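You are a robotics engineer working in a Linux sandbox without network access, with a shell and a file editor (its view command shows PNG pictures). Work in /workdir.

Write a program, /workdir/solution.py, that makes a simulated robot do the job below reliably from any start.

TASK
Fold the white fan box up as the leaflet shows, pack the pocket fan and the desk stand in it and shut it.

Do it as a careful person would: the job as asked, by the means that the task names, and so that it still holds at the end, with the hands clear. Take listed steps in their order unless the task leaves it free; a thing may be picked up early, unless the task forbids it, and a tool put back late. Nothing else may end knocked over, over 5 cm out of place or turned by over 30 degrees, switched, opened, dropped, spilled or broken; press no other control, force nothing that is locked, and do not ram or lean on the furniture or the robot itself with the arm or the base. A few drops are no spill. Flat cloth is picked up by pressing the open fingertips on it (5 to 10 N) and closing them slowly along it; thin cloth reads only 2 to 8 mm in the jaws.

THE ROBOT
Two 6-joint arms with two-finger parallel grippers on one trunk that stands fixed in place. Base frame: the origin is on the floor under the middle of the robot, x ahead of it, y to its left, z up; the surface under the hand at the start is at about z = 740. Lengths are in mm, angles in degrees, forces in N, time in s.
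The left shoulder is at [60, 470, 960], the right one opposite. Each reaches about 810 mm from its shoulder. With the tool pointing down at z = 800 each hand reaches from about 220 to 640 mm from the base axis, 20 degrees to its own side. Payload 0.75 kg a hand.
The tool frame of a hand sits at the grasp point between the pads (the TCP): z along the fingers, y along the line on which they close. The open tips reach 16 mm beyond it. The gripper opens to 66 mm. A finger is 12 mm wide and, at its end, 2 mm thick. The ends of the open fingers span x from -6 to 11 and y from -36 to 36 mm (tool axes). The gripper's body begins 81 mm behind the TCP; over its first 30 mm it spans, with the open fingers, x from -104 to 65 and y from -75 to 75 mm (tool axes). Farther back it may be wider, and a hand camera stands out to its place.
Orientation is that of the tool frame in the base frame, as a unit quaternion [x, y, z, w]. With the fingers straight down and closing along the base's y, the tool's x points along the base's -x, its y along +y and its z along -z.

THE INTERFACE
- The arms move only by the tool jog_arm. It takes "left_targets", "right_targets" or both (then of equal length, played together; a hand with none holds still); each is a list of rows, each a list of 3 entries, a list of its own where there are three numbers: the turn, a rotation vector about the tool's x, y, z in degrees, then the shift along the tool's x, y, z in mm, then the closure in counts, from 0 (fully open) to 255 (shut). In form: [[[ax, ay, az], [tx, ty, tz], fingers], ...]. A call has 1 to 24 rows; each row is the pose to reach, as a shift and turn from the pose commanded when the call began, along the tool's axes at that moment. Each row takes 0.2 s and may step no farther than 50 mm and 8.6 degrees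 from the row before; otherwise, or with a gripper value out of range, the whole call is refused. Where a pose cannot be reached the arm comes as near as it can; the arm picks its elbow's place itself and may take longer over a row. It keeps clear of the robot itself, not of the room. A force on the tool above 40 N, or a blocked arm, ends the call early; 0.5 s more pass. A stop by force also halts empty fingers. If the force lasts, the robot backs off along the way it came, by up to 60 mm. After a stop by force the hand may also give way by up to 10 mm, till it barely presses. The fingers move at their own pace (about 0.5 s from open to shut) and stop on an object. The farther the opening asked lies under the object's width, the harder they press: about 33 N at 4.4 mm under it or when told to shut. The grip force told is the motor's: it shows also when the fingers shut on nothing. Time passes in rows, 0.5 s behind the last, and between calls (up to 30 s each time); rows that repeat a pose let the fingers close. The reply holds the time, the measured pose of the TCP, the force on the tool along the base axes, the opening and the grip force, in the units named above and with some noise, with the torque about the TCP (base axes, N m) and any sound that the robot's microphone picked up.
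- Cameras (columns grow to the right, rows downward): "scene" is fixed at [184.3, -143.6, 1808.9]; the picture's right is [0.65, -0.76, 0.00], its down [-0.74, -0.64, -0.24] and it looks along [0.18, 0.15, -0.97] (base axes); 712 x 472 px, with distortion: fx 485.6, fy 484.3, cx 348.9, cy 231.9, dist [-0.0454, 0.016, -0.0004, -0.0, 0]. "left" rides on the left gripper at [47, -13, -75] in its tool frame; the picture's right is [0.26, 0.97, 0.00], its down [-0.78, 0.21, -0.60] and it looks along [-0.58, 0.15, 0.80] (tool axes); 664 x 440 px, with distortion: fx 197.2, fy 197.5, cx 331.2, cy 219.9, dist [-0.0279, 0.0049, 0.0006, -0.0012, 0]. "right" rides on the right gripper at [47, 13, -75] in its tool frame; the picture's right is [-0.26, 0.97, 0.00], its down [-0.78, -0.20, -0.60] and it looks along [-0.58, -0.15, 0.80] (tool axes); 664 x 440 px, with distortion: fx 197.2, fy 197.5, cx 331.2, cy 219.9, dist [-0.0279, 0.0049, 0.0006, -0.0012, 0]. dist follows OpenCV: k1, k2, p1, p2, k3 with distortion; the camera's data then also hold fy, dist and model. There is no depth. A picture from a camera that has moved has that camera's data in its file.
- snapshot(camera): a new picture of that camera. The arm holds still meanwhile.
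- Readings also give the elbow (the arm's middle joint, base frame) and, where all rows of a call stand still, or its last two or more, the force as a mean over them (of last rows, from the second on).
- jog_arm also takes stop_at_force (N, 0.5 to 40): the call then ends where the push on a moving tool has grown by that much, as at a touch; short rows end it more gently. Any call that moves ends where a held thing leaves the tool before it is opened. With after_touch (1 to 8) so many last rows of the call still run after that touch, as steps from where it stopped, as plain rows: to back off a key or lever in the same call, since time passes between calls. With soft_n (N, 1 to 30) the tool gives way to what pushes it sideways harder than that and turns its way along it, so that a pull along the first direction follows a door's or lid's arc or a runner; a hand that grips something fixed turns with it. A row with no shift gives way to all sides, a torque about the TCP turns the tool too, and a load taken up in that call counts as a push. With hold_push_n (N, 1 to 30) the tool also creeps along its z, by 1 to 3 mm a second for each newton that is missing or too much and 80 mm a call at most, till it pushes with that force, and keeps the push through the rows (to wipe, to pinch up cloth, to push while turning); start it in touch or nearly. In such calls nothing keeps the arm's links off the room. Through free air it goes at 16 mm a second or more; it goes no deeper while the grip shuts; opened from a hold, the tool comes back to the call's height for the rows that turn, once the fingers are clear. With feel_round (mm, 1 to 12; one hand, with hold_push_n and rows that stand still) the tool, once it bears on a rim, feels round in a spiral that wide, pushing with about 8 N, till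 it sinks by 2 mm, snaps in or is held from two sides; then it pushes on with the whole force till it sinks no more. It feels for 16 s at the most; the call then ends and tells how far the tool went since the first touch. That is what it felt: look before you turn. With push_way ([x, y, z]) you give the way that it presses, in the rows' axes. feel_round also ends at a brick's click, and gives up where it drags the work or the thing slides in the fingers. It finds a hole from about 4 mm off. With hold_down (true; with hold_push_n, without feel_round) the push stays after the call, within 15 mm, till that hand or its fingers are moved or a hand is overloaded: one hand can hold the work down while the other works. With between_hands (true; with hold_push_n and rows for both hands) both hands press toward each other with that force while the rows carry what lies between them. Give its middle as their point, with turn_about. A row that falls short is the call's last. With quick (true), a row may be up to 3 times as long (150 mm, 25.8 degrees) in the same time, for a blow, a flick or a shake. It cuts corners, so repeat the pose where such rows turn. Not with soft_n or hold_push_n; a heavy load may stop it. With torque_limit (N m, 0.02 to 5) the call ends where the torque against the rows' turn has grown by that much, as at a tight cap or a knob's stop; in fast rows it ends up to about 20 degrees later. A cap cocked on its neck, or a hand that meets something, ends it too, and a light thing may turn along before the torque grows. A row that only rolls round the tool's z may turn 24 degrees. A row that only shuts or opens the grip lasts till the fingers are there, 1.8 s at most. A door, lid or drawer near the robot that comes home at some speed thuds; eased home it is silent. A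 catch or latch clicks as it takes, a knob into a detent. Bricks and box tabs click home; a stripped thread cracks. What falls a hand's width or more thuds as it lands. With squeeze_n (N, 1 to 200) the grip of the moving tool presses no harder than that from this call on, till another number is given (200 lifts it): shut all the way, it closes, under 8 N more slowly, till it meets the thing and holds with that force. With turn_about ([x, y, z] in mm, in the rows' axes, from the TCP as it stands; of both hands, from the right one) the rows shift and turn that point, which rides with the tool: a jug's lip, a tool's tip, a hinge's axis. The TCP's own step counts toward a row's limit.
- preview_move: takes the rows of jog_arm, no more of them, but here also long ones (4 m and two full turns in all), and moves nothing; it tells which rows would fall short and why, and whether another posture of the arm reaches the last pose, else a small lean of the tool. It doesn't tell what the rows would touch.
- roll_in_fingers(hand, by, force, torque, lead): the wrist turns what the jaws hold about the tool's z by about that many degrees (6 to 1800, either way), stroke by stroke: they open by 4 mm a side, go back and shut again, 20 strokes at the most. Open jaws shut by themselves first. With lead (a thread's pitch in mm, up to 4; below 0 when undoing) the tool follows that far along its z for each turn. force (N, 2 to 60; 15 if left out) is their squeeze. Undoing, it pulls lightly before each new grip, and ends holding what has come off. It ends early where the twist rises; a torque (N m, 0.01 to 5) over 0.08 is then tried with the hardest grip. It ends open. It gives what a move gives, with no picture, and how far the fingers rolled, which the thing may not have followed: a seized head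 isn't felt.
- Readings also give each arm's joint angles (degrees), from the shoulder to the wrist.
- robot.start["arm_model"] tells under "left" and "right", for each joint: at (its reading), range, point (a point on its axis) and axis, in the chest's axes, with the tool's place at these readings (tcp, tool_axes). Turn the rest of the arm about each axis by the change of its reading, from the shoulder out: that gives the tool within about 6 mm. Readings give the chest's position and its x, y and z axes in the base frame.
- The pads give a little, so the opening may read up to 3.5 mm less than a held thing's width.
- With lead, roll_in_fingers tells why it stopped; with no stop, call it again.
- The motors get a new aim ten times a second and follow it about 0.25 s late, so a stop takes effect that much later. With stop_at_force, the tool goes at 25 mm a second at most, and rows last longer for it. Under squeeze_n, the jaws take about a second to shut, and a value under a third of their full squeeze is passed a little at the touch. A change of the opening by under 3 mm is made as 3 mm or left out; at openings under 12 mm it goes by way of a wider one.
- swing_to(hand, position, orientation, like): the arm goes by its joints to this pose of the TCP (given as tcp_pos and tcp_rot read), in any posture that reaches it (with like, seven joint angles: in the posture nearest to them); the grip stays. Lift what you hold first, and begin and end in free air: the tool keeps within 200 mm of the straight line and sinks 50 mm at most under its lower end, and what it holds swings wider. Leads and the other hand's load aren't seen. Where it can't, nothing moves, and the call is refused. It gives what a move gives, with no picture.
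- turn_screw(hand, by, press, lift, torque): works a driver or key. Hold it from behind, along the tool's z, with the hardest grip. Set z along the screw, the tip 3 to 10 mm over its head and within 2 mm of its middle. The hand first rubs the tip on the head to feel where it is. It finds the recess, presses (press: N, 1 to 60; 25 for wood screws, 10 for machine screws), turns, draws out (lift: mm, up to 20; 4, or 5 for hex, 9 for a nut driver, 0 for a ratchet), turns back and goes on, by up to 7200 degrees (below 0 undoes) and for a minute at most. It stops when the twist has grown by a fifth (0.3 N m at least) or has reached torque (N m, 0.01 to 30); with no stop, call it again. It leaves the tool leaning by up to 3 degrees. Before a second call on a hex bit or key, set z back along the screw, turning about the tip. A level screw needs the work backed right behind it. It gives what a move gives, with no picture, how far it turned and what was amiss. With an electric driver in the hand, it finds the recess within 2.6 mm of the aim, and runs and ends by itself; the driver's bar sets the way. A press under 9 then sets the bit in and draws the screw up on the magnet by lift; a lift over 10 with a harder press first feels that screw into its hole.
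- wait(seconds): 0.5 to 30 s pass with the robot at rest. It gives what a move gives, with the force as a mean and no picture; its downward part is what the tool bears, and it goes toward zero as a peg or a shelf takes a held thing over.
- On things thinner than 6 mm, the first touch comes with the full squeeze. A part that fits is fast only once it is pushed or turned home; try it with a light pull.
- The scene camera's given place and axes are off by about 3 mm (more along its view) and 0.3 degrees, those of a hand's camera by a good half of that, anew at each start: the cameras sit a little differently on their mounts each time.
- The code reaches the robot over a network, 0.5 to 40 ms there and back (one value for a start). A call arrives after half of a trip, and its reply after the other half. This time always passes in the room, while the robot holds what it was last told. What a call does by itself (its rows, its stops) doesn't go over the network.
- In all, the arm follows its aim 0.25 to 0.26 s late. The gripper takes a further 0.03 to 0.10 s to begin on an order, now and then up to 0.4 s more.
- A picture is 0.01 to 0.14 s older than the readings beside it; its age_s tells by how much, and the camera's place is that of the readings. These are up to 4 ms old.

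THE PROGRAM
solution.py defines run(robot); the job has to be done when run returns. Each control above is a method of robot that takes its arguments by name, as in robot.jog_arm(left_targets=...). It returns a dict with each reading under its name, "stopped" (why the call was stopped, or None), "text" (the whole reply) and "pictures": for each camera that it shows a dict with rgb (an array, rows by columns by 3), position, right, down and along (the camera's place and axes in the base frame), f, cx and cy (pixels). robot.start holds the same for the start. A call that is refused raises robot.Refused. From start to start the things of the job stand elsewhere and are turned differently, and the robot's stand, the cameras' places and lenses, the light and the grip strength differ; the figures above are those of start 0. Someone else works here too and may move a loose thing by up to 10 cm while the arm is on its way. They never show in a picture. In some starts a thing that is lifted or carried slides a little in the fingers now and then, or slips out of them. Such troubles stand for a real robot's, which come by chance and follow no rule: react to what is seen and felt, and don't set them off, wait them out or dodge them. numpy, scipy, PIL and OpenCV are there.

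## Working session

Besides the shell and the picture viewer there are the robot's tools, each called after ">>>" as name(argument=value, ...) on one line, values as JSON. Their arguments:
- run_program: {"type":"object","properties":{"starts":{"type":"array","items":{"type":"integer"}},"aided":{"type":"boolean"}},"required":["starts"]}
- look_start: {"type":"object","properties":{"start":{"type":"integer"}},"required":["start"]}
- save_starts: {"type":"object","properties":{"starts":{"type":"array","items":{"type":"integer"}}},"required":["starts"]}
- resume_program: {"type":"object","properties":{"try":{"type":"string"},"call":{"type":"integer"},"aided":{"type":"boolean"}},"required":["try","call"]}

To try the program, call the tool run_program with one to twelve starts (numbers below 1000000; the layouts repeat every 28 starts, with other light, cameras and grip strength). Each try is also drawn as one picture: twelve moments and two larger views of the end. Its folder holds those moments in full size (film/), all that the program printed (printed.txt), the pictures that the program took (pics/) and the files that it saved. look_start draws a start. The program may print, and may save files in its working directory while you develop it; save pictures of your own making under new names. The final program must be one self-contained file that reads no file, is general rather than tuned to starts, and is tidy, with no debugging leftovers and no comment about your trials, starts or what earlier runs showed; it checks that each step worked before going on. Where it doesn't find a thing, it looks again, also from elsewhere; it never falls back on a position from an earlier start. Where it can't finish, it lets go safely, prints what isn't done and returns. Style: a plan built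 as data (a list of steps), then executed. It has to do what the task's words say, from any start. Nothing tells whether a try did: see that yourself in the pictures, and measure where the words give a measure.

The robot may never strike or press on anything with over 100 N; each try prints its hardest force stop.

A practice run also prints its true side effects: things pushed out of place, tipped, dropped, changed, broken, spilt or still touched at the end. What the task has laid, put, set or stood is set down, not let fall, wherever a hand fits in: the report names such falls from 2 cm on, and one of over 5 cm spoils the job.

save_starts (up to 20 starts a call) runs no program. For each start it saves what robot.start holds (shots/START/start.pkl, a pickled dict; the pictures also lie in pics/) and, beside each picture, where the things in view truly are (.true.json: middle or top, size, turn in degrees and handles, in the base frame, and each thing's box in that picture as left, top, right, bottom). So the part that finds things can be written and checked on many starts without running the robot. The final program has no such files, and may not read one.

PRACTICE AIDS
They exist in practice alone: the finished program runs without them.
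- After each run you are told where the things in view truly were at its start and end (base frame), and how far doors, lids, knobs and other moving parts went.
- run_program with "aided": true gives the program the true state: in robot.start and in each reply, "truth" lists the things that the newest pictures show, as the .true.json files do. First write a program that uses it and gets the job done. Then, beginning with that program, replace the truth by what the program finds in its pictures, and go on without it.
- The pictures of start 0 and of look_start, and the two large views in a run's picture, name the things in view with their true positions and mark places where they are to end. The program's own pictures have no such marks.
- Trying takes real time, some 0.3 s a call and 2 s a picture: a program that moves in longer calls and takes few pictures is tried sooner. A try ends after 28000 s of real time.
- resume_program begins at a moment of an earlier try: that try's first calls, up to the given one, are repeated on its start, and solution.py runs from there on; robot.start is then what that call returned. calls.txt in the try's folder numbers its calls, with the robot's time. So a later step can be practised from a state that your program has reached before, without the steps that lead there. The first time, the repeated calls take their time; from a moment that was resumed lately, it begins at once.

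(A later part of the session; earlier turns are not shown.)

>>> run_program(starts=[11,13,15,17,18,19,20,23], aided=true)

```text
start 11: the program ran to its end; ended at 1017 s after 700 calls; force stops 0; side effects: none; picture: runs/104_start11/film.png
truly, at the start (base frame, mm): white fan box middle [346.0, 77.0, 741.0], turned -159.0 degrees; pocket fan middle [369.0, 431.0, 751.0], turned -66.0 degrees; white fan box inside top [347.0, 75.0, 743.0], turned -159.0 degrees; desk stand middle [326.0, -314.0, 748.0], turned -51.0 degrees; white fan box lid middle [409.0, -88.0, 741.0], turned to -0.0 degrees (shut 90.0, open 0.0); white fan box back wall middle [379.0, -8.0, 741.0], turned to -0.0 degrees (shut 90.0, open 0.0); white fan box right lid wing middle [278.0, -141.0, 741.0], turned to 0.0 degrees (shut 90.0, open 0.0); white fan box right back ear middle [235.0, -61.0, 741.0], turned to 0.0 degrees (shut 90.0, open 0.0); white fan box lid flap middle [437.0, -164.0, 741.0], turned to -0.0 degrees (shut 90.0, open 0.0); white fan box inner wall middle [293.0, 217.0, 741.0], turned to -0.0 degrees (shut 90.0, open 0.0); white fan box wall top middle [304.0, 190.0, 741.0], turned to -0.0 degrees (shut 90.0, open 0.0); white fan box front wall middle [314.0, 162.0, 741.0], turned to -0.0 degrees (shut 90.0, open 0.0); white fan box right side middle [203.0, 23.0, 741.0], turned to 0.0 degrees (shut 90.0, open 0.0); white fan box left front ear middle [458.0, 215.0, 741.0], turned to -0.0 degrees (shut 90.0, open 0.0); white fan box left lid wing middle [542.0, -41.0, 741.0], turned to 0.0 degrees (shut 90.0, open 0.0); white fan box left back ear middle [521.0, 47.0, 741.0], turned to 0.0 degrees (shut 90.0, open 0.0)
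truly, at the end (base frame, mm): white fan box middle [404.0, 30.0, 741.0], turned -169.0 degrees; white fan box wall top middle [393.0, 90.0, 795.0], turned to 87.5 degrees (shut 90.0, open 0.0); white fan box front wall middle [393.0, 93.0, 768.0], turned to 89.5 degrees (shut 90.0, open 0.0); white fan box inner wall middle [394.0, 86.0, 769.0], turned to 91.7 degrees (shut 90.0, open 0.0); white fan box lid flap middle [395.0, 82.0, 766.0], turned to 84.3 degrees (shut 90.0, open 0.0); white fan box right back ear middle [320.0, -48.0, 768.0], turned to 89.5 degrees (shut 90.0, open 0.0); white fan box lid middle [406.0, 23.0, 791.0], turned to 95.4 degrees (shut 90.0, open 0.0); white fan box back wall middle [416.0, -34.0, 768.0], turned to 87.8 degrees (shut 90.0, open 0.0); white fan box right side middle [280.0, 7.0, 768.0], turned to 89.8 degrees (shut 90.0, open 0.0)
truly, parts that move: white fan box lid turns from 90 (shut) to 0 (open) degrees: -0 at the start, -0.6 to 95.4 on the way, 95.4 at the end; white fan box back wall turns from 90 (shut) to 0 (open) degrees: -0 at the start, -0.2 to 90.6 on the way, 87.8 at the end; white fan box right lid wing turns from 90 (shut) to 0 (open) degrees: 0 at the start, 0 to 169.4 on the way, 95 at the end; white fan box right back ear turns from 90 (shut) to 0 (open) degrees: 0 at the start, -26.2 to 159.3 on the way, 89.5 at the end; white fan box lid flap turns from 90 (shut) to 0 (open) degrees: -0 at the start, -0 to 115.4 on the way, 84.3 at the end; white fan box inner wall turns from 90 (shut) to 0 (open) degrees: -0 at the start, -0 to 134.9 on the way, 91.7 at the end; white fan box wall top turns from 90 (shut) to 0 (open) degrees: -0 at the start, -0.6 to 91.9 on the way, 87.5 at the end; white fan box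 front wall turns from 90 (shut) to 0 (open) degrees: -0 at the start, -0.1 to 90.6 on the way, 89.5 at the end

start 13: the program ran to its end; ended at 1369 s after 895 calls; force stops 0; side effects: none; picture: runs/104_start13/film.png
truly, at the start (base frame, mm): white fan box middle [311.0, 88.0, 741.0], turned -178.0 degrees; pocket fan middle [387.0, 384.0, 751.0], turned 178.0 degrees; white fan box inside top [311.0, 86.0, 743.0], turned -178.0 degrees; desk stand middle [432.0, -239.0, 748.0], turned 55.0 degrees; white fan box lid middle [317.0, -88.0, 741.0], turned to -0.0 degrees (shut 90.0, open 0.0); white fan box lid flap middle [320.0, -169.0, 741.0], turned to -0.0 degrees (shut 90.0, open 0.0); white fan box back wall middle [314.0, -3.0, 741.0], turned to -0.0 degrees (shut 90.0, open 0.0); white fan box left lid wing middle [458.0, -86.0, 741.0], turned to 0.0 degrees (shut 90.0, open 0.0); white fan box left back ear middle [467.0, 4.0, 741.0], turned to 0.0 degrees (shut 90.0, open 0.0); white fan box left side middle [464.0, 94.0, 741.0], turned to 0.0 degrees (shut 90.0, open 0.0); white fan box left front ear middle [460.0, 184.0, 741.0], turned to -0.0 degrees (shut 90.0, open 0.0); white fan box inner wall middle [305.0, 238.0, 741.0], turned to -0.0 degrees (shut 90.0, open 0.0); white fan box front wall middle [307.0, 179.0, 741.0], turned to -0.0 degrees (shut 90.0, open 0.0); white fan box wall top middle [306.0, 209.0, 741.0], turned to -0.0 degrees (shut 90.0, open 0.0); leaflet middle [673.0, 9.0, 873.0], turned -89.0 degrees
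truly, at the end (base frame, mm): white fan box wall top middle [393.0, 92.0, 795.0], turned to 89.2 degrees (shut 90.0, open 0.0); white fan box front wall middle [392.0, 96.0, 768.0], turned to 89.5 degrees (shut 90.0, open 0.0); white fan box inner wall middle [394.0, 89.0, 769.0], turned to 90.0 degrees (shut 90.0, open 0.0); white fan box lid flap middle [395.0, 84.0, 766.0], turned to 84.3 degrees (shut 90.0, open 0.0); white fan box right back ear middle [322.0, -46.0, 768.0], turned to 89.6 degrees (shut 90.0, open 0.0); white fan box lid middle [407.0, 26.0, 791.0], turned to 95.4 degrees (shut 90.0, open 0.0); white fan box back wall middle [418.0, -31.0, 768.0], turned to 87.8 degrees (shut 90.0, open 0.0); white fan box right side middle [281.0, 7.0, 768.0], turned to 89.8 degrees (shut 90.0, open 0.0)
truly, parts that move: white fan box lid turns from 90 (shut) to 0 (open) degrees: -0 at the start, -0.2 to 95.4 on the way, 95.4 at the end; white fan box lid flap turns from 90 (shut) to 0 (open) degrees: -0 at the start, -0 to 116.1 on the way, 84.3 at the end; white fan box back wall turns from 90 (shut) to 0 (open) degrees: -0 at the start, -0.1 to 90.6 on the way, 87.8 at the end; white fan box left lid wing turns from 90 (shut) to 0 (open) degrees: 0 at the start, 0 to 170.9 on the way, 98 at the end; white fan box left back ear turns from 90 (shut) to 0 (open) degrees: 0 at the start, -27.9 to 162.5 on the way, 89.5 at the end; white fan box left side turns from 90 (shut) to 0 (open) degrees: 0 at the start, 0 to 146.4 on the way, 89.8 at the end; white fan box left front ear turns from 90 (shut) to 0 (open) degrees: -0 at the start, -27.9 to 153.5 on the way, 89.6 at the end; white fan box inner wall turns from 90 (shut) to 0 (open) degrees: -0 at the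 start, -0 to 128.8 on the way, 90 at the end

start 15: the program ran to its end; ended at 1021 s after 684 calls; force stops 0; side effects: none; picture: runs/104_start15/film.png
truly, at the start (base frame, mm): white fan box middle [397.0, -40.0, 741.0], turned 176.0 degrees; pocket fan middle [479.0, 234.0, 751.0], turned -149.0 degrees; white fan box inside top [397.0, -42.0, 743.0], turned 176.0 degrees; desk stand middle [344.0, -408.0, 748.0], turned 71.0 degrees; white fan box lid middle [386.0, -216.0, 741.0], turned to -0.0 degrees (shut 90.0, open 0.0); white fan box back wall middle [391.0, -131.0, 741.0], turned to -0.0 degrees (shut 90.0, open 0.0); white fan box lid flap middle [381.0, -297.0, 741.0], turned to -0.0 degrees (shut 90.0, open 0.0); white fan box inner wall middle [406.0, 109.0, 741.0], turned to -0.0 degrees (shut 90.0, open 0.0); white fan box wall top middle [404.0, 80.0, 741.0], turned to -0.0 degrees (shut 90.0, open 0.0); white fan box front wall middle [402.0, 50.0, 741.0], turned to -0.0 degrees (shut 90.0, open 0.0); white fan box right front ear middle [250.0, 59.0, 741.0], turned to -0.0 degrees (shut 90.0, open 0.0); white fan box right lid wing middle [245.0, -211.0, 741.0], turned to 0.0 degrees (shut 90.0, open 0.0); white fan box right back ear middle [239.0, -121.0, 741.0], turned to 0.0 degrees (shut 90.0, open 0.0); white fan box left lid wing middle [527.0, -228.0, 741.0], turned to 0.0 degrees (shut 90.0, open 0.0); white fan box right side middle [244.0, -31.0, 741.0], turned to 0.0 degrees (shut 90.0, open 0.0); white fan box left back ear middle [544.0, -140.0, 741.0], turned to 0.0 degrees (shut 90.0, open 0.0)
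truly, at the end (base frame, mm): white fan box middle [393.0, 29.0, 741.0], turned -171.0 degrees; white fan box wall top middle [383.0, 89.0, 795.0], turned to 88.4 degrees (shut 90.0, open 0.0); white fan box front wall middle [383.0, 93.0, 768.0], turned to 89.5 degrees (shut 90.0, open 0.0); white fan box inner wall middle [384.0, 86.0, 769.0], turned to 90.8 degrees (shut 90.0, open 0.0); white fan box right back ear middle [307.0, -47.0, 768.0], turned to 89.5 degrees (shut 90.0, open 0.0); white fan box back wall middle [403.0, -35.0, 768.0], turned to 87.8 degrees (shut 90.0, open 0.0); white fan box lid middle [394.0, 22.0, 791.0], turned to 95.4 degrees (shut 90.0, open 0.0); white fan box right side middle [268.0, 9.0, 768.0], turned to 89.8 degrees (shut 90.0, open 0.0)
truly, parts that move: white fan box lid turns from 90 (shut) to 0 (open) degrees: -0 at the start, -0.5 to 95.4 on the way, 95.4 at the end; white fan box back wall turns from 90 (shut) to 0 (open) degrees: -0 at the start, -0.1 to 90.6 on the way, 87.8 at the end; white fan box lid flap turns from 90 (shut) to 0 (open) degrees: -0 at the start, -0 to 116.2 on the way, 84.4 at the end; white fan box inner wall turns from 90 (shut) to 0 (open) degrees: -0 at the start, -0 to 130.5 on the way, 90.8 at the end; white fan box wall top turns from 90 (shut) to 0 (open) degrees: -0 at the start, -0.5 to 92.3 on the way, 88.4 at the end; white fan box front wall turns from 90 (shut) to 0 (open) degrees: -0 at the start, -0.1 to 90.6 on the way, 89.5 at the end; white fan box right front ear turns from 90 (shut) to 0 (open) degrees: -0 at the start, -27.5 to 151.3 on the way, 89.6 at the end; white fan box right lid wing turns from 90 (shut) to 0 (open) degrees: 0 at the start, 0 to 169.4 on the way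, 96.1 at the end

start 17: the program ran to its end; ended at 1028 s after 693 calls; force stops 0; side effects: none; picture: runs/104_start17/film.png
truly, at the start (base frame, mm): white fan box middle [320.0, 18.0, 741.0], turned -166.0 degrees; pocket fan middle [363.0, 432.0, 751.0], turned 5.0 degrees; white fan box inside top [321.0, 17.0, 743.0], turned -166.0 degrees; desk stand middle [279.0, -333.0, 748.0], turned 45.0 degrees; white fan box left front ear middle [448.0, 142.0, 741.0], turned to -0.0 degrees (shut 90.0, open 0.0); white fan box lid middle [362.0, -153.0, 741.0], turned to -0.0 degrees (shut 90.0, open 0.0); white fan box inner wall middle [285.0, 164.0, 741.0], turned to -0.0 degrees (shut 90.0, open 0.0); white fan box wall top middle [292.0, 135.0, 741.0], turned to -0.0 degrees (shut 90.0, open 0.0); white fan box back wall middle [342.0, -70.0, 741.0], turned to -0.0 degrees (shut 90.0, open 0.0); white fan box front wall middle [299.0, 106.0, 741.0], turned to -0.0 degrees (shut 90.0, open 0.0); white fan box lid flap middle [381.0, -232.0, 741.0], turned to -0.0 degrees (shut 90.0, open 0.0); white fan box right lid wing middle [225.0, -190.0, 741.0], turned to 0.0 degrees (shut 90.0, open 0.0); white fan box left side middle [469.0, 54.0, 741.0], turned to 0.0 degrees (shut 90.0, open 0.0); white fan box right back ear middle [193.0, -106.0, 741.0], turned to 0.0 degrees (shut 90.0, open 0.0); white fan box left lid wing middle [500.0, -123.0, 741.0], turned to 0.0 degrees (shut 90.0, open 0.0); white fan box left back ear middle [490.0, -33.0, 741.0], turned to 0.0 degrees (shut 90.0, open 0.0)
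truly, at the end (base frame, mm): white fan box middle [402.0, 28.0, 741.0], turned -170.0 degrees; white fan box wall top middle [391.0, 88.0, 795.0], turned to 89.6 degrees (shut 90.0, open 0.0); white fan box front wall middle [390.0, 92.0, 768.0], turned to 89.5 degrees (shut 90.0, open 0.0); white fan box inner wall middle [392.0, 85.0, 769.0], turned to 89.7 degrees (shut 90.0, open 0.0); white fan box lid flap middle [392.0, 80.0, 766.0], turned to 84.4 degrees (shut 90.0, open 0.0); white fan box right back ear middle [317.0, -48.0, 768.0], turned to 90.7 degrees (shut 90.0, open 0.0); white fan box back wall middle [413.0, -36.0, 768.0], turned to 87.9 degrees (shut 90.0, open 0.0); white fan box lid middle [403.0, 22.0, 791.0], turned to 95.3 degrees (shut 90.0, open 0.0)
truly, parts that move: white fan box left front ear turns from 90 (shut) to 0 (open) degrees: -0 at the start, -26.3 to 153.6 on the way, 89.6 at the end; white fan box lid turns from 90 (shut) to 0 (open) degrees: -0 at the start, -0.2 to 95.3 on the way, 95.3 at the end; white fan box inner wall turns from 90 (shut) to 0 (open) degrees: -0 at the start, -0 to 135.6 on the way, 89.7 at the end; white fan box wall top turns from 90 (shut) to 0 (open) degrees: -0 at the start, -0.9 to 94 on the way, 89.6 at the end; white fan box back wall turns from 90 (shut) to 0 (open) degrees: -0 at the start, -0.2 to 90.5 on the way, 87.9 at the end; white fan box front wall turns from 90 (shut) to 0 (open) degrees: -0 at the start, -0.1 to 90.7 on the way, 89.5 at the end; white fan box lid flap turns from 90 (shut) to 0 (open) degrees: -0 at the start, -0 to 116.5 on the way, 84.4 at the end; white fan box right lid wing turns from 90 (shut) to 0 (open) degrees: 0 at the start, 0 to 171.6 on the way,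 94.5 at the end

start 18: the program ran to its end; ended at 1072 s after 742 calls; force stops 0; side effects: none; picture: runs/104_start18/film.png
truly, at the start (base frame, mm): white fan box middle [392.0, 46.0, 741.0], turned 157.0 degrees; pocket fan middle [364.0, 386.0, 751.0], turned 12.0 degrees; white fan box inside top [391.0, 44.0, 743.0], turned 157.0 degrees; desk stand middle [379.0, -304.0, 748.0], turned -30.0 degrees; white fan box left lid wing middle [454.0, -174.0, 741.0], turned to 0.0 degrees (shut 90.0, open 0.0); white fan box lid middle [325.0, -117.0, 741.0], turned to -0.0 degrees (shut 90.0, open 0.0); white fan box back wall middle [357.0, -38.0, 741.0], turned to -0.0 degrees (shut 90.0, open 0.0); white fan box lid flap middle [293.0, -192.0, 741.0], turned to -0.0 degrees (shut 90.0, open 0.0); white fan box left back ear middle [499.0, -96.0, 741.0], turned to 0.0 degrees (shut 90.0, open 0.0); white fan box right front ear middle [285.0, 187.0, 741.0], turned to -0.0 degrees (shut 90.0, open 0.0); white fan box wall top middle [438.0, 157.0, 741.0], turned to -0.0 degrees (shut 90.0, open 0.0); white fan box inner wall middle [450.0, 184.0, 741.0], turned to -0.0 degrees (shut 90.0, open 0.0); white fan box front wall middle [427.0, 130.0, 741.0], turned to -0.0 degrees (shut 90.0, open 0.0); white fan box right side middle [251.0, 104.0, 741.0], turned to 0.0 degrees (shut 90.0, open 0.0); white fan box left side middle [534.0, -13.0, 741.0], turned to 0.0 degrees (shut 90.0, open 0.0); white fan box right lid wing middle [193.0, -66.0, 741.0], turned to 0.0 degrees (shut 90.0, open 0.0)
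truly, at the end (base frame, mm): white fan box middle [408.0, 29.0, 741.0], turned -170.0 degrees; white fan box wall top middle [398.0, 89.0, 795.0], turned to 89.6 degrees (shut 90.0, open 0.0); white fan box front wall middle [397.0, 93.0, 768.0], turned to 89.5 degrees (shut 90.0, open 0.0); white fan box inner wall middle [398.0, 86.0, 769.0], turned to 89.6 degrees (shut 90.0, open 0.0); white fan box lid flap middle [399.0, 81.0, 766.0], turned to 84.3 degrees (shut 90.0, open 0.0); white fan box right back ear middle [323.0, -48.0, 768.0], turned to 89.5 degrees (shut 90.0, open 0.0); white fan box lid middle [410.0, 22.0, 791.0], turned to 95.4 degrees (shut 90.0, open 0.0); white fan box back wall middle [420.0, -35.0, 768.0], turned to 87.8 degrees (shut 90.0, open 0.0); white fan box right side middle [284.0, 7.0, 768.0], turned to 89.8 degrees (shut 90.0, open 0.0)
truly, parts that move: white fan box left lid wing turns from 90 (shut) to 0 (open) degrees: 0 at the start, 0 to 172 on the way, 99.9 at the end; white fan box lid turns from 90 (shut) to 0 (open) degrees: -0 at the start, -0.1 to 95.4 on the way, 95.4 at the end; white fan box back wall turns from 90 (shut) to 0 (open) degrees: -0 at the start, -0.1 to 90.6 on the way, 87.8 at the end; white fan box lid flap turns from 90 (shut) to 0 (open) degrees: -0 at the start, -0 to 116.7 on the way, 84.3 at the end; white fan box left back ear turns from 90 (shut) to 0 (open) degrees: 0 at the start, -27.9 to 162.1 on the way, 89.5 at the end; white fan box right front ear turns from 90 (shut) to 0 (open) degrees: -0 at the start, -21.7 to 150.2 on the way, 89.6 at the end; white fan box wall top turns from 90 (shut) to 0 (open) degrees: -0 at the start, -0 to 94.1 on the way, 89.6 at the end; white fan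 box inner wall turns from 90 (shut) to 0 (open) degrees: -0 at the start, -0 to 131.8 on the way, 89.6 at the end

start 19: the program ran to its end; ended at 1089 s after 725 calls; force stops 1, the hardest at 46 N; side effects: none; picture: runs/104_start19/film.png
truly, at the start (base frame, mm): white fan box middle [420.0, -34.0, 741.0], turned 166.0 degrees; pocket fan middle [429.0, 339.0, 751.0], turned -102.0 degrees; white fan box inside top [420.0, -35.0, 743.0], turned 166.0 degrees; desk stand middle [354.0, -409.0, 748.0], turned -20.0 degrees; white fan box lid middle [378.0, -205.0, 741.0], turned to -0.0 degrees (shut 90.0, open 0.0); white fan box lid flap middle [359.0, -283.0, 741.0], turned to -0.0 degrees (shut 90.0, open 0.0); white fan box back wall middle [399.0, -122.0, 741.0], turned to -0.0 degrees (shut 90.0, open 0.0); white fan box left lid wing middle [515.0, -242.0, 741.0], turned to 0.0 degrees (shut 90.0, open 0.0); white fan box left back ear middle [547.0, -158.0, 741.0], turned to 0.0 degrees (shut 90.0, open 0.0); white fan box right lid wing middle [240.0, -174.0, 741.0], turned to 0.0 degrees (shut 90.0, open 0.0); white fan box right front ear middle [294.0, 91.0, 741.0], turned to -0.0 degrees (shut 90.0, open 0.0); white fan box right side middle [272.0, 3.0, 741.0], turned to 0.0 degrees (shut 90.0, open 0.0); white fan box right back ear middle [250.0, -84.0, 741.0], turned to 0.0 degrees (shut 90.0, open 0.0); white fan box left side middle [569.0, -70.0, 741.0], turned to 0.0 degrees (shut 90.0, open 0.0); white fan box front wall middle [442.0, 55.0, 741.0], turned to -0.0 degrees (shut 90.0, open 0.0); white fan box wall top middle [449.0, 84.0, 741.0], turned to -0.0 degrees (shut 90.0, open 0.0)
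truly, at the end (base frame, mm): white fan box middle [404.0, 20.0, 741.0], turned -170.0 degrees; white fan box wall top middle [394.0, 81.0, 795.0], turned to 89.4 degrees (shut 90.0, open 0.0); white fan box front wall middle [393.0, 84.0, 768.0], turned to 89.5 degrees (shut 90.0, open 0.0); white fan box inner wall middle [394.0, 77.0, 769.0], turned to 89.8 degrees (shut 90.0, open 0.0); white fan box lid flap middle [395.0, 72.0, 766.0], turned to 84.3 degrees (shut 90.0, open 0.0); white fan box right back ear middle [318.0, -56.0, 768.0], turned to 89.5 degrees (shut 90.0, open 0.0); white fan box lid middle [405.0, 13.0, 791.0], turned to 95.4 degrees (shut 90.0, open 0.0); white fan box back wall middle [415.0, -44.0, 768.0], turned to 87.8 degrees (shut 90.0, open 0.0); white fan box right side middle [279.0, -1.0, 768.0], turned to 89.8 degrees (shut 90.0, open 0.0); white fan box right lid wing middle [286.0, -5.0, 772.0], turned to 93.8 degrees (shut 90.0, open 0.0)
truly, parts that move: white fan box lid turns from 90 (shut) to 0 (open) degrees: -0 at the start, -0.1 to 95.4 on the way, 95.4 at the end; white fan box lid flap turns from 90 (shut) to 0 (open) degrees: -0 at the start, -0 to 117.2 on the way, 84.3 at the end; white fan box back wall turns from 90 (shut) to 0 (open) degrees: -0 at the start, -0.3 to 90.5 on the way, 87.8 at the end; white fan box left lid wing turns from 90 (shut) to 0 (open) degrees: 0 at the start, 0 to 169.8 on the way, 97.7 at the end; white fan box left back ear turns from 90 (shut) to 0 (open) degrees: 0 at the start, -26.3 to 161.8 on the way, 89.5 at the end; white fan box right lid wing turns from 90 (shut) to 0 (open) degrees: 0 at the start, 0 to 168.1 on the way, 93.8 at the end; white fan box right front ear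 turns from 90 (shut) to 0 (open) degrees: -0 at the start, -22.8 to 150.1 on the way, 89.6 at the end; white fan box right side turns from 90 (shut) to 0 (open) degrees: 0 at the start, 0 to 144.4 on the way, 89.8 at the end

start 20: the program ran to its end; ended at 979 s after 650 calls; force stops 0; side effects: none; picture: runs/104_start20/film.png
truly, at the start (base frame, mm): white fan box middle [460.0, 93.0, 741.0], turned 178.0 degrees; pocket fan middle [526.0, 389.0, 751.0], turned -54.0 degrees; white fan box inside top [460.0, 91.0, 743.0], turned 178.0 degrees; desk stand middle [445.0, -369.0, 748.0], turned -51.0 degrees; white fan box right lid wing middle [312.0, -81.0, 741.0], turned to 0.0 degrees (shut 90.0, open 0.0); white fan box right back ear middle [304.0, 8.0, 741.0], turned to 0.0 degrees (shut 90.0, open 0.0); white fan box lid middle [453.0, -84.0, 741.0], turned to -0.0 degrees (shut 90.0, open 0.0); white fan box lid flap middle [450.0, -165.0, 741.0], turned to -0.0 degrees (shut 90.0, open 0.0); white fan box back wall middle [457.0, 2.0, 741.0], turned to -0.0 degrees (shut 90.0, open 0.0); white fan box right front ear middle [311.0, 188.0, 741.0], turned to -0.0 degrees (shut 90.0, open 0.0); white fan box right side middle [307.0, 98.0, 741.0], turned to 0.0 degrees (shut 90.0, open 0.0); white fan box front wall middle [464.0, 183.0, 741.0], turned to -0.0 degrees (shut 90.0, open 0.0); white fan box wall top middle [465.0, 213.0, 741.0], turned to -0.0 degrees (shut 90.0, open 0.0); white fan box inner wall middle [466.0, 242.0, 741.0], turned to -0.0 degrees (shut 90.0, open 0.0); white fan box left lid wing middle [595.0, -92.0, 741.0], turned to 0.0 degrees (shut 90.0, open 0.0); white fan box left back ear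 middle [610.0, -3.0, 741.0], turned to 0.0 degrees (shut 90.0, open 0.0)
truly, at the end (base frame, mm): white fan box middle [396.0, 29.0, 741.0], turned -169.0 degrees; white fan box wall top middle [385.0, 89.0, 795.0], turned to 89.6 degrees (shut 90.0, open 0.0); white fan box front wall middle [384.0, 93.0, 768.0], turned to 89.5 degrees (shut 90.0, open 0.0); white fan box inner wall middle [385.0, 86.0, 769.0], turned to 89.6 degrees (shut 90.0, open 0.0); white fan box right back ear middle [313.0, -49.0, 768.0], turned to 89.5 degrees (shut 90.0, open 0.0); white fan box lid middle [398.0, 23.0, 791.0], turned to 95.4 degrees (shut 90.0, open 0.0); white fan box back wall middle [409.0, -34.0, 768.0], turned to 87.8 degrees (shut 90.0, open 0.0); white fan box right side middle [272.0, 5.0, 768.0], turned to 89.8 degrees (shut 90.0, open 0.0)
truly, parts that move: white fan box right lid wing turns from 90 (shut) to 0 (open) degrees: 0 at the start, 0 to 169.9 on the way, 97.2 at the end; white fan box right back ear turns from 90 (shut) to 0 (open) degrees: 0 at the start, -24.9 to 157.2 on the way, 89.5 at the end; white fan box lid turns from 90 (shut) to 0 (open) degrees: -0 at the start, -0.1 to 95.4 on the way, 95.4 at the end; white fan box lid flap turns from 90 (shut) to 0 (open) degrees: -0 at the start, -0 to 118.4 on the way, 84.4 at the end; white fan box back wall turns from 90 (shut) to 0 (open) degrees: -0 at the start, -0.4 to 90.6 on the way, 87.8 at the end; white fan box right front ear turns from 90 (shut) to 0 (open) degrees: -0 at the start, -24.9 to 150.4 on the way, 89.6 at the end; white fan box right side turns from 90 (shut) to 0 (open) degrees: 0 at the start, 0 to 145.2 on the way, 89.8 at the end; white fan box front wall turns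 from 90 (shut) to 0 (open) degrees: -0 at the start, -0.1 to 90.6 on the way, 89.5 at the end

start 23: the program ran to its end; ended at 953 s after 660 calls; force stops 0; side effects: none; picture: runs/104_start23/film.png
truly, at the start (base frame, mm): white fan box middle [365.0, 71.0, 741.0], turned 161.0 degrees; pocket fan middle [458.0, 481.0, 751.0], turned 44.0 degrees; white fan box inside top [365.0, 69.0, 743.0], turned 161.0 degrees; desk stand middle [254.0, -334.0, 748.0], turned -101.0 degrees; white fan box lid middle [307.0, -95.0, 741.0], turned to -0.0 degrees (shut 90.0, open 0.0); white fan box lid flap middle [280.0, -172.0, 741.0], turned to -0.0 degrees (shut 90.0, open 0.0); white fan box back wall middle [335.0, -15.0, 741.0], turned to -0.0 degrees (shut 90.0, open 0.0); white fan box left lid wing middle [440.0, -145.0, 741.0], turned to 0.0 degrees (shut 90.0, open 0.0); white fan box inner wall middle [415.0, 212.0, 741.0], turned to -0.0 degrees (shut 90.0, open 0.0); white fan box left back ear middle [480.0, -65.0, 741.0], turned to 0.0 degrees (shut 90.0, open 0.0); white fan box wall top middle [405.0, 185.0, 741.0], turned to -0.0 degrees (shut 90.0, open 0.0); white fan box right lid wing middle [173.0, -51.0, 741.0], turned to 0.0 degrees (shut 90.0, open 0.0); white fan box front wall middle [396.0, 157.0, 741.0], turned to -0.0 degrees (shut 90.0, open 0.0); white fan box right back ear middle [191.0, 37.0, 741.0], turned to 0.0 degrees (shut 90.0, open 0.0); white fan box left side middle [510.0, 20.0, 741.0], turned to 0.0 degrees (shut 90.0, open 0.0); white fan box right front ear middle [251.0, 206.0, 741.0], turned to -0.0 degrees (shut 90.0, open 0.0)
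truly, at the end (base frame, mm): white fan box middle [393.0, 27.0, 742.0], turned -170.0 degrees; pocket fan middle [369.0, 5.0, 754.0], turned -2.0 degrees; white fan box inside top [393.0, 25.0, 743.0], turned -170.0 degrees; desk stand middle [254.0, -334.0, 748.0], turned -101.0 degrees; white fan box lid flap middle [434.0, -214.0, 762.0], turned to 65.3 degrees (shut 90.0, open 0.0); white fan box right lid wing middle [305.0, -170.0, 761.0], turned to 96.5 degrees (shut 90.0, open 0.0); white fan box lid middle [423.0, -147.0, 742.0], turned to 0.1 degrees (shut 90.0, open 0.0); white fan box wall top middle [382.0, 87.0, 795.0], turned to 89.0 degrees (shut 90.0, open 0.0); white fan box front wall middle [382.0, 90.0, 768.0], turned to 89.5 degrees (shut 90.0, open 0.0); white fan box inner wall middle [383.0, 83.0, 769.0], turned to 90.3 degrees (shut 90.0, open 0.0); white fan box right back ear middle [307.0, -49.0, 768.0], turned to 91.6 degrees (shut 90.0, open 0.0); white fan box left lid wing middle [541.0, -129.0, 761.0], turned to 97.7 degrees (shut 90.0, open 0.0); white fan box back wall middle [408.0, -63.0, 741.0], turned to -0.0 degrees (shut 90.0, open 0.0)
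truly, parts that move: white fan box lid turns from 90 (shut) to 0 (open) degrees: -0 at the start, -0.2 to 4 on the way, 0.1 at the end; white fan box lid flap turns from 90 (shut) to 0 (open) degrees: -0 at the start, -0 to 116.2 on the way, 65.3 at the end; white fan box back wall turns from 90 (shut) to 0 (open) degrees: -0 at the start, -0.1 to 1.8 on the way, -0 at the end; white fan box left lid wing turns from 90 (shut) to 0 (open) degrees: 0 at the start, 0 to 170.2 on the way, 97.7 at the end; white fan box inner wall turns from 90 (shut) to 0 (open) degrees: -0 at the start, -0 to 135.7 on the way, 90.3 at the end; white fan box left back ear turns from 90 (shut) to 0 (open) degrees: 0 at the start, -27.9 to 161.8 on the way, 91.1 at the end; white fan box wall top turns from 90 (shut) to 0 (open) degrees: -0 at the start, -0 to 92.7 on the way, 89 at the end; white fan box right lid wing turns from 90 (shut) to 0 (open) degrees: 0 at the start, 0 to 167.9 on the way, 96.5 at the end
```

```bash
cd /workdir; dev/s 104
```

```text
## 104_start11 DONE 0@0 1@39 2@43 3@108 4@161 5@190 6@208 7@227 8@245 9@260 10@275 11@314 12@337 13@359 14@403 15@441 16@490 17@537 18@604 19@628 20@649
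   [17] 564 !! trouble take:436 the fan does not stay in one place
## 104_start13 DONE 0@0 1@39 2@60 3@113 4@176 5@206 6@224 7@243 8@265 9@280 10@295 11@332 12@355 13@403 14@448 15@501 16@549 17@772 18@800 19@823 20@844
   [16] 617 !! trouble fold_panel:210 the flap did not come up from the table
   [16] 699 !! trouble fold_panel:210 the flap did not come up from the table
## 104_start15 DONE 0@0 1@39 2@69 3@133 4@186 5@215 6@233 7@253 8@271 9@286 10@301 11@340 12@363 13@385 14@429 15@469 16@517 17@562 18@588 19@612 20@633
## 104_start17 DONE 0@0 1@39 2@43 3@107 4@161 5@191 6@211 7@230 8@260 9@275 10@290 11@330 12@353 13@375 14@419 15@457 16@505 17@569 18@597 19@621 20@642
## 104_start18 DONE 0@0 1@39 2@68 3@154 4@209 5@239 6@258 7@278 8@296 9@311 10@326 11@365 12@388 13@410 14@454 15@514 16@562 17@609 18@646 19@670 20@691
   [2] 90 !! trouble pinch_up:114 the left arm cannot reach [501.  28. 748.]
## 104_start19 DONE 0@0 1@39 2@43 3@95 4@147 5@177 6@195 7@214 8@232 9@247 10@262 11@301 12@324 13@398 14@442 15@479 16@546 17@593 18@631 19@653 20@674
   [15] 504 !! trouble pinch_up:119 stopped in row 3 (right hand): the force on the tool passed its limit at 46 N (the readings are from after the stop); the commanded pose is no
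## 104_start20 DONE 0@0 1@39 2@43 3@96 4@147 5@178 6@196 7@215 8@233 9@248 10@263 11@302 12@325 13@347 14@390 15@426 16@474 17@519 18@555 19@578 20@599
## 104_start23 FAIL 0@0 1@39 2@43 3@96 4@152 5@183 6@202 7@221 8@240 9@255 10@270 11@310 12@333 13@355 14@399 15@436 16@482 17@529 18@595
   [17] 556 !! trouble take:436 the fan does not stay in one place
   [18] 601 !! trouble still_there:425 a pose was out of reach
   [18] 616 !! trouble still_there:425 a pose was out of reach
   [18] 617 !! trouble let_go:45 a pose was out of reach
   [18] 633 !! trouble still_there:425 a pose was out of reach
   [18] 648 !! trouble still_there:425 a pose was out of reach
   [18] 649 !! trouble let_go:45 a pose was out of reach
   [18] 651 !! trouble let_go:45 a pose was out of reach
   [18] 655 !! FAILED a pose was out of reach
```

```bash
cd /workdir; wc -l src/*; cat src/p1_geometry.py src/p4*.py
```

```text
   95 src/p1_geometry.py
  141 src/p2_blank.py
  236 src/p3_vision.py
  269 src/p4_arms.py
  172 src/p5_job.py
  629 src/p6_handling.py
   89 src/p7_plan.py
 1631 total
"""Folds the white fan box from its flat blank, packs the fan and the stand in it and shuts it.

The card springs back to a little over half of the angle it was bent to, so each panel is bent well
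past its place. The box frame has its origin under the middle of the base, u toward the far side
wall, v toward the front wall and z up. Lengths are in mm, angles in degrees, forces in N.
"""
import re
from collections import namedtuple
from contextlib import suppress
from functools import partial

import cv2
import numpy as np
from scipy.ndimage import map_coordinates
from scipy.optimize import least_squares
from scipy.spatial import cKDTree
from scipy.spatial.transform import Rotation

TABLE = 740.
HANDS = ('left', 'right')
OTHER = {'left': 'right', 'right': 'left'}
SIDE = {'left': 1, 'right': -1}


class Trouble(Exception):
    """A step cannot go on as it was planned."""


# ---------------------------------------------------------------- geometry

def pose(position=(0, 0, 0), rotation=None):
    T = np.eye(4)
    T[:3, 3] = position
    if rotation is not None:
        T[:3, :3] = rotation
    return T


def inv(T):
    return pose(-T[:3, :3].T @ T[:3, 3], T[:3, :3].T)


def apply(T, points):
    return np.asarray(points, float) @ T[:3, :3].T + T[:3, 3]


def turn(vector):
    return cv2.Rodrigues(np.radians(np.asarray(vector, float)))[0]


def turn_of(R):
    return np.degrees(Rotation.from_matrix(R).as_rotvec())


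def twist(x):
    return pose(x[:3], turn(x[3:6]))


def gap(A, B):
    """The shift and the turn that lead from B to A."""
    return np.r_[A[:3, 3] - B[:3, 3], turn_of(A[:3, :3] @ B[:3, :3].T)]


def blend(A, B, t):
    return pose(A[:3, 3] * (1 - t) + B[:3, 3] * t, A[:3, :3] @ turn(t * turn_of(A[:3, :3].T @ B[:3, :3])))


def level(x, y, yaw, z=TABLE):
    return pose([x, y, z], turn([0, 0, yaw]))


def place_of(T):
    return np.array([T[0, 3], T[1, 3], np.degrees(np.arctan2(T[1, 0], T[0, 0]))])


def unit(angle):
    return np.array([np.cos(np.radians(angle)), np.sin(np.radians(angle))])


def wrap(angle, half=180):
    return (angle + half) % (2 * half) - half


def normed(vectors):
    return vectors / (np.linalg.norm(vectors, axis=-1, keepdims=True) + 1e-9)


def span(low, high, step):
    return np.arange(low, high + step / 2, step)


def grid(*axes):
    return np.stack(np.meshgrid(*axes, indexing='ij'), -1).reshape(-1, len(axes))


# ---------------------------------------------------------------- arms

JOINTS = [0, 1, 3, 4, 5, 6]
TIP, TIP_HALF, OPEN = pose([3.4, 0, 16.35]), 5, 66
DOWN = np.diag([-1., 1, -1])
# Per joint: degrees of sag and of unread flex per N m of weight, degrees of friction, N m per degree.
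SAG, FLEX = np.array([0, .114, .125, .6, .2, .8]), np.array([0, 0, 0, 0, .45, 0])
FRICTION, STIFFNESS = np.array([.03, .88, .5, .17, .26, .15]), np.array([3, 4.4, 4, .85, 2.5, .6])

Aim = namedtuple('Aim', 'pose width push', defaults=(None, None, None))


class Slipped(Trouble):
    """What the jaws held has left them."""


def attitude(facing, lean=0, tilt=0):
    """A hand whose fingers point down and, by lean, toward facing; its jaws close across that way."""
    return turn([0, 0, facing]) @ turn([tilt, 0, 0]) @ turn([0, -lean, 0]) @ DOWN


def finger_at(point, R, finger=0, width=OPEN):
    """The pose that puts the lowest corner of one fingertip (+1 or -1 along the tool's y) at point."""
    return pose(point - R[:, 1] * finger * width / 2 + R[:, 0] * TIP_HALF * np.clip(8 * R[2, 0], -1, 1), R)


def pushing(x, y, z):
    return Aim(push=(x, y, z))


class Arm:
    """One arm: where its fingertips truly are, and which orders take them to a pose with a push."""

    def __init__(self, name, start):
        model, chest = start['arm_model'][name], np.array(start['chest position'])
        self.name, self.zero, self.limits = name, np.array(model['at'])[JOINTS], np.array(model['range'])[JOINTS]
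        self.points, self.axes = np.array(model['point'])[JOINTS] + chest, normed(np.array(model['axis'])[JOINTS])
        self.home = pose(model['tcp'] + chest, Rotation.from_matrix(np.array(model['tool_axes']).T).as_matrix())
        tool = pose(start[name + '_tcp_pos'], Rotation.from_quat(start[name + '_tcp_rot']).as_matrix())
        self.mount, self.mount_error = inv(tool) @ camera_pose(start['pictures'][name]), np.eye(4)
        self.offsets, self.bias, self.closure = np.zeros(6), np.zeros((2, 6)), 0
        self.read(start)
        self.let_be()

    def read(self, reply):
        angles = np.array(reply[self.name + '_joint angles'])[JOINTS]
        T, J = self.jacobian(angles)
        miss = reply[self.name + '_tcp_pos'] - T[:3, 3]
        self.angles = angles + J[:3].T @ np.linalg.solve(J[:3] @ J[:3].T + 2.7 * np.eye(3), miss)
        self.width, self.grip_force = reply[self.name + '_grip_width'], reply[self.name + '_gripper_force']

    def let_be(self, ordered=None):
        """Takes the place where the arm stands as its aim."""
        self.aim, self.way, self.push = self.angles, np.zeros(6), np.zeros(3)
        self.ordered = self.order() if ordered is None else ordered

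    def chain(self, angles):
        M, points, axes = np.eye(4), [], []
        for point, axis, angle in zip(self.points, self.axes, angles - self.zero):
            points.append(apply(M, point))
            axes.append(M[:3, :3] @ axis)
            R = turn(axis * angle)
            M = M @ pose(point - R @ point, R)
        return M @ self.home, np.array(points), np.array(axes)

    def jacobian(self, angles):
        T, points, axes = self.chain(angles)
        return T, np.r_[np.radians(np.cross(axes, T[:3, 3] - points)).T, axes.T]

    def torques(self, angles, push=(0, 0, 0)):
        """The torques on the joints from the arm's weight and for a push of the fingertips."""
        T, p, axes = self.chain(angles)
        centres = np.array([(p[1] + p[2]) / 2, .4 * p[2] + .6 * p[3], (p[3] + p[4]) / 2, (p[4] + p[5]) / 2,
                            apply(T, [-15, 0, -95])])
        borne = np.triu(np.ones((6, 6)))[:, 1:] * [.8, .75, .4, .1, .8]
        levers = borne @ centres - borne.sum(1)[:, None] * p
        return ((axes * np.cross(levers, [0, 0, -9.81])).sum(1) / 1000,
                (axes * np.cross((T @ TIP)[:3, 3] - p, push)).sum(1) / 1000)

    def errors(self, angles):
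        return self.offsets + FLEX * self.torques(angles)[0]

    def tip(self, angles=None):
        angles = self.angles if angles is None else angles
        return self.chain(angles + self.errors(angles))[0] @ TIP

    def eye(self, angles=None):
        return self.tip(angles) @ inv(TIP) @ self.mount @ self.mount_error

    def lag(self):
        return (self.tip(self.aim) - self.tip())[:3, 3]

    def solve(self, tip, angles):
        """The joint readings that put the fingertips at a pose, in the posture of the readings given."""
        goal, scale = tip @ inv(TIP), np.array([1, 1, 1, 3.5, 3.5, 3.5])
        for _ in range(40):
            T, J = self.jacobian(angles + self.errors(angles))
            miss, J = gap(goal, T) * scale, J * scale[:, None]
            if np.abs(miss).max() < .05:
                break
            step = np.linalg.solve(J.T @ J + .008 * np.eye(6), J.T @ miss)
            angles = np.clip(angles + step * min(1, 23 / np.abs(step).max()), *(self.limits + (2.5, -2.5)).T)
        if np.linalg.norm(miss) > 1 or angles[2] < 14:
            raise Trouble(f'the {self.name} arm cannot reach {tip[:3, 3].round()}')
        return angles

    def reaches(self, tip):
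        try:
            shoulder, elbow = self.solve(tip, self.aim)[1:3]
        except Trouble:
            return False
        return shoulder < 64.5 and elbow > 21

    def order(self):
        """The tool pose to order so that the soft joints come to rest at their aim."""
        weight, push = self.torques(self.aim, self.push)
        bias = np.where(self.way > 0, *self.bias) * np.abs(self.way)
        return self.chain(self.aim + FRICTION * self.way - SAG * weight + bias + push / STIFFNESS)[0]

    def plan(self, aims, frame, step, swing):
        """Rows (order, closure) that lead through aims given in frame; the last becomes the arm's aim."""
        rows, here, closure = [], self.tip(self.aim), self.closure
        for aim in aims:
            aim = aim if isinstance(aim, Aim) else Aim(aim)
            there = here if aim.pose is None else frame @ aim.pose
            closures = closure, closure if aim.width is None else 255 * (1 - aim.width / OPEN)
            pushes = self.push, self.push if aim.push is None else frame[:3, :3] @ aim.push
            count = parts_for(here, there, step, swing)
            for t in np.arange(1, count + 1) / count:
                angles = self.solve(blend(here, there, t), self.aim)
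                self.way = np.clip(self.way + (angles - self.aim) / .06, -1, 1)
                self.aim, self.push = angles, (1 - t) * pushes[0] + t * pushes[1]
                rows.append((self.order(), (1 - t) * closures[0] + t * closures[1]))
            here, closure = there, closures[1]
        return rows


def parts_for(A, B, step, swing):
    d = gap(B, A)
    return max(1, int(np.ceil(max(np.linalg.norm(d[:3]) / step, np.linalg.norm(d[3:]) / swing))))


class Hands:
    """Moves both arms. Poses and pushes are given in the box frame unless another is named."""

    def __init__(self, robot):
        self.robot, self.box, self.clicks = robot, level(0, 0, 0), 0
        self.arms = {hand: Arm(hand, robot.start) for hand in HANDS}

    def call(self, control, **arguments):
        try:
            reply = getattr(self.robot, control)(**arguments)
        except self.robot.Refused as refusal:
            raise Trouble(f'{control} was refused: {refusal}') from refusal
        if 'left_tcp_pos' in reply:
            for arm in self.arms.values():
                arm.read(reply)
        self.clicks += sum(line.count('click') for line in reply['text'].split('\n') if 'heard' in line)
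        return reply

    def wait(self, seconds):
        self.call('wait', seconds=seconds)

    def swing(self, hand, tip):
        """Goes by the joints to a pose in the base frame; from then on the arm's order is known exactly."""
        arm = self.arms[hand]
        angles = arm.solve(tip, arm.angles)
        tool = arm.chain(angles)[0]
        self.call('swing_to', hand=hand, position=tool[:3, 3].tolist(), like=np.insert(angles, 2, 0).tolist(),
                  orientation=Rotation.from_matrix(tool[:3, :3]).as_quat().tolist())
        arm.let_be(tool)

    def play(self, rows, **options):
        """Sends each hand's rows, split into steps and calls of the size that the robot takes."""
        rows = {hand: [(self.arms[hand].ordered, self.arms[hand].closure)] + own for hand, own in rows.items()}
        fine = []
        for before, after in zip(zip(*rows.values()), list(zip(*rows.values()))[1:]):
            count = max(parts_for(a[0], b[0], 48, 8.4) for a, b in zip(before, after))
            fine += [[(blend(a[0], b[0], (k + 1) / count), b[1]) for a, b in zip(before, after)] for k in range(count)]
        for part in np.array_split(np.arange(len(fine)), int(np.ceil(len(fine) / 24))):
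            orders = {}
            for i, hand in enumerate(rows):
                arm = self.arms[hand]
                orders[hand] = [arm.ordered] + [fine[k][i][0] for k in part]
                moves = [(inv(arm.ordered) @ fine[k][i][0], fine[k][i][1]) for k in part]
                options[hand + '_targets'] = [[turn_of(T[:3, :3]).tolist(), T[:3, 3].tolist(), int(round(closure))]
                                              for T, closure in moves]
                arm.ordered, arm.closure = fine[part[-1]][i]
            self.check_played(self.call('jog_arm', **options), orders)

    def check_played(self, reply, orders):
        """Raises if a call ended early, after noting which order each arm is left with."""
        shortfalls = re.findall(r'(left|right) hand out of reach.*?\(row (\d+).*?short by ([\d.]+) mm and ([\d.]+)', reply['text'])
        if not reply['stopped'] and not shortfalls:
            return
        standing = {hand: arm.ordered for hand, arm in self.arms.items()}
        for _, row, *_ in shortfalls:
            standing.update({hand: own[int(row)] for hand, own in orders.items()})
        for hand, row, *short in shortfalls:
            wanted, before = orders[hand][int(row)], orders[hand][int(row) - 1]
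            whole = np.linalg.norm(gap(wanted, before).reshape(2, 3), axis=1)
            standing[hand] = blend(wanted, before, min(1, (np.array(short, float) / (whole + .1)).max()))
        for hand, arm in self.arms.items():
            arm.let_be(None if reply['stopped'] else standing[hand])
        reason = str(reply['stopped'] or 'a pose was out of reach')
        raise (Slipped if 'left the tool' in reason else Trouble)(reason)

    def go(self, frame=None, step=30, swing=7, rest=0, squeeze=None, **paths):
        frame = self.box if frame is None else frame
        rows = {hand: self.arms[hand].plan(aims, frame, step, swing) for hand, aims in paths.items()}
        count = max(map(len, rows.values())) + rest
        self.play({hand: own + own[-1:] * (count - len(own)) for hand, own in rows.items()},
                  **({'squeeze_n': squeeze} if squeeze else {}))

    def grip(self, hand, width, squeeze=200, rest=3):
        self.go(rest=rest, squeeze=squeeze, **{hand: [Aim(width=width)]})

    def follow(self, most, step=5, **paths):
        """Goes through aims one at a time and adds up to most N (or so many per hand and axis) against the lag."""
        trims = {hand: np.zeros(3) for hand in paths}
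        for aims in zip(*paths.values()):
            self.go(step=step, **{hand: [aim._replace(push=aim.push + trims[hand])] for hand, aim in zip(paths, aims)})
            for hand in paths:
                limit = np.array(most[hand] if isinstance(most, dict) else most)
                trims[hand] = np.clip(trims[hand] + .3 * self.arms[hand].lag() @ self.box[:3, :3], -limit, limit)

    def press_on(self, hand, most, tries=4):
        """Pushes harder the way the hand is pushing, with most N at most, till it has got to its aim."""
        arm = self.arms[hand]
        way = normed(arm.push)
        for _ in range(tries):
            lag, force = way @ arm.lag(), way @ arm.push
            more = np.clip(.5 * lag, .3 - force, most - force)
            if abs(lag) < 1 or abs(more) < .2:
                return
            arm.push = arm.push + more * way
            if lag > 0:
                arm.way = np.sign(np.round(arm.solve(pose(3 * way) @ arm.tip(arm.aim), arm.aim) - arm.aim, 1))
            self.play({hand: [(arm.order(), arm.closure)]})

    def settle(self, hand):
        """Takes a hand in free air to within a millimetre of its aim and learns its joints' friction."""
        arm = self.arms[hand]
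        for _ in range(3):
            if np.linalg.norm(arm.lag()) < 1:
                return
            miss = arm.aim - arm.angles
            arm.bias = np.clip(arm.bias + .6 * miss * [arm.way > .9, arm.way < -.9], -.5, .5)
            arm.way = np.sign(miss) * (np.abs(miss) > .07)
            self.play({hand: [(arm.order(), arm.closure)]})

    def aimed(self, hand):
        arm = self.arms[hand]
        return inv(self.box) @ arm.tip(arm.aim)

    def risen(self, hand, height):
        T = self.aimed(hand)
        T[2, 3] = max(T[2, 3], height)
        return T

    def lift_off(self, *hands, height=110):
        self.go(step=12, **{hand: [pushing(0, 0, 0), self.risen(hand, 25), self.risen(hand, height)] for hand in hands})

    def lean_for(self, hand, least, poses_at, frame=None):
        """The smallest lean, from least on, with which the arm reaches all poses_at(lean) without stretching."""
        frame, arm, leans = self.box if frame is None else frame, self.arms[hand], span(least, least + 35, 5)
        return next((lean for lean in leans if all(arm.reaches(frame @ T) for T in poses_at(lean))), leans[-1])
```

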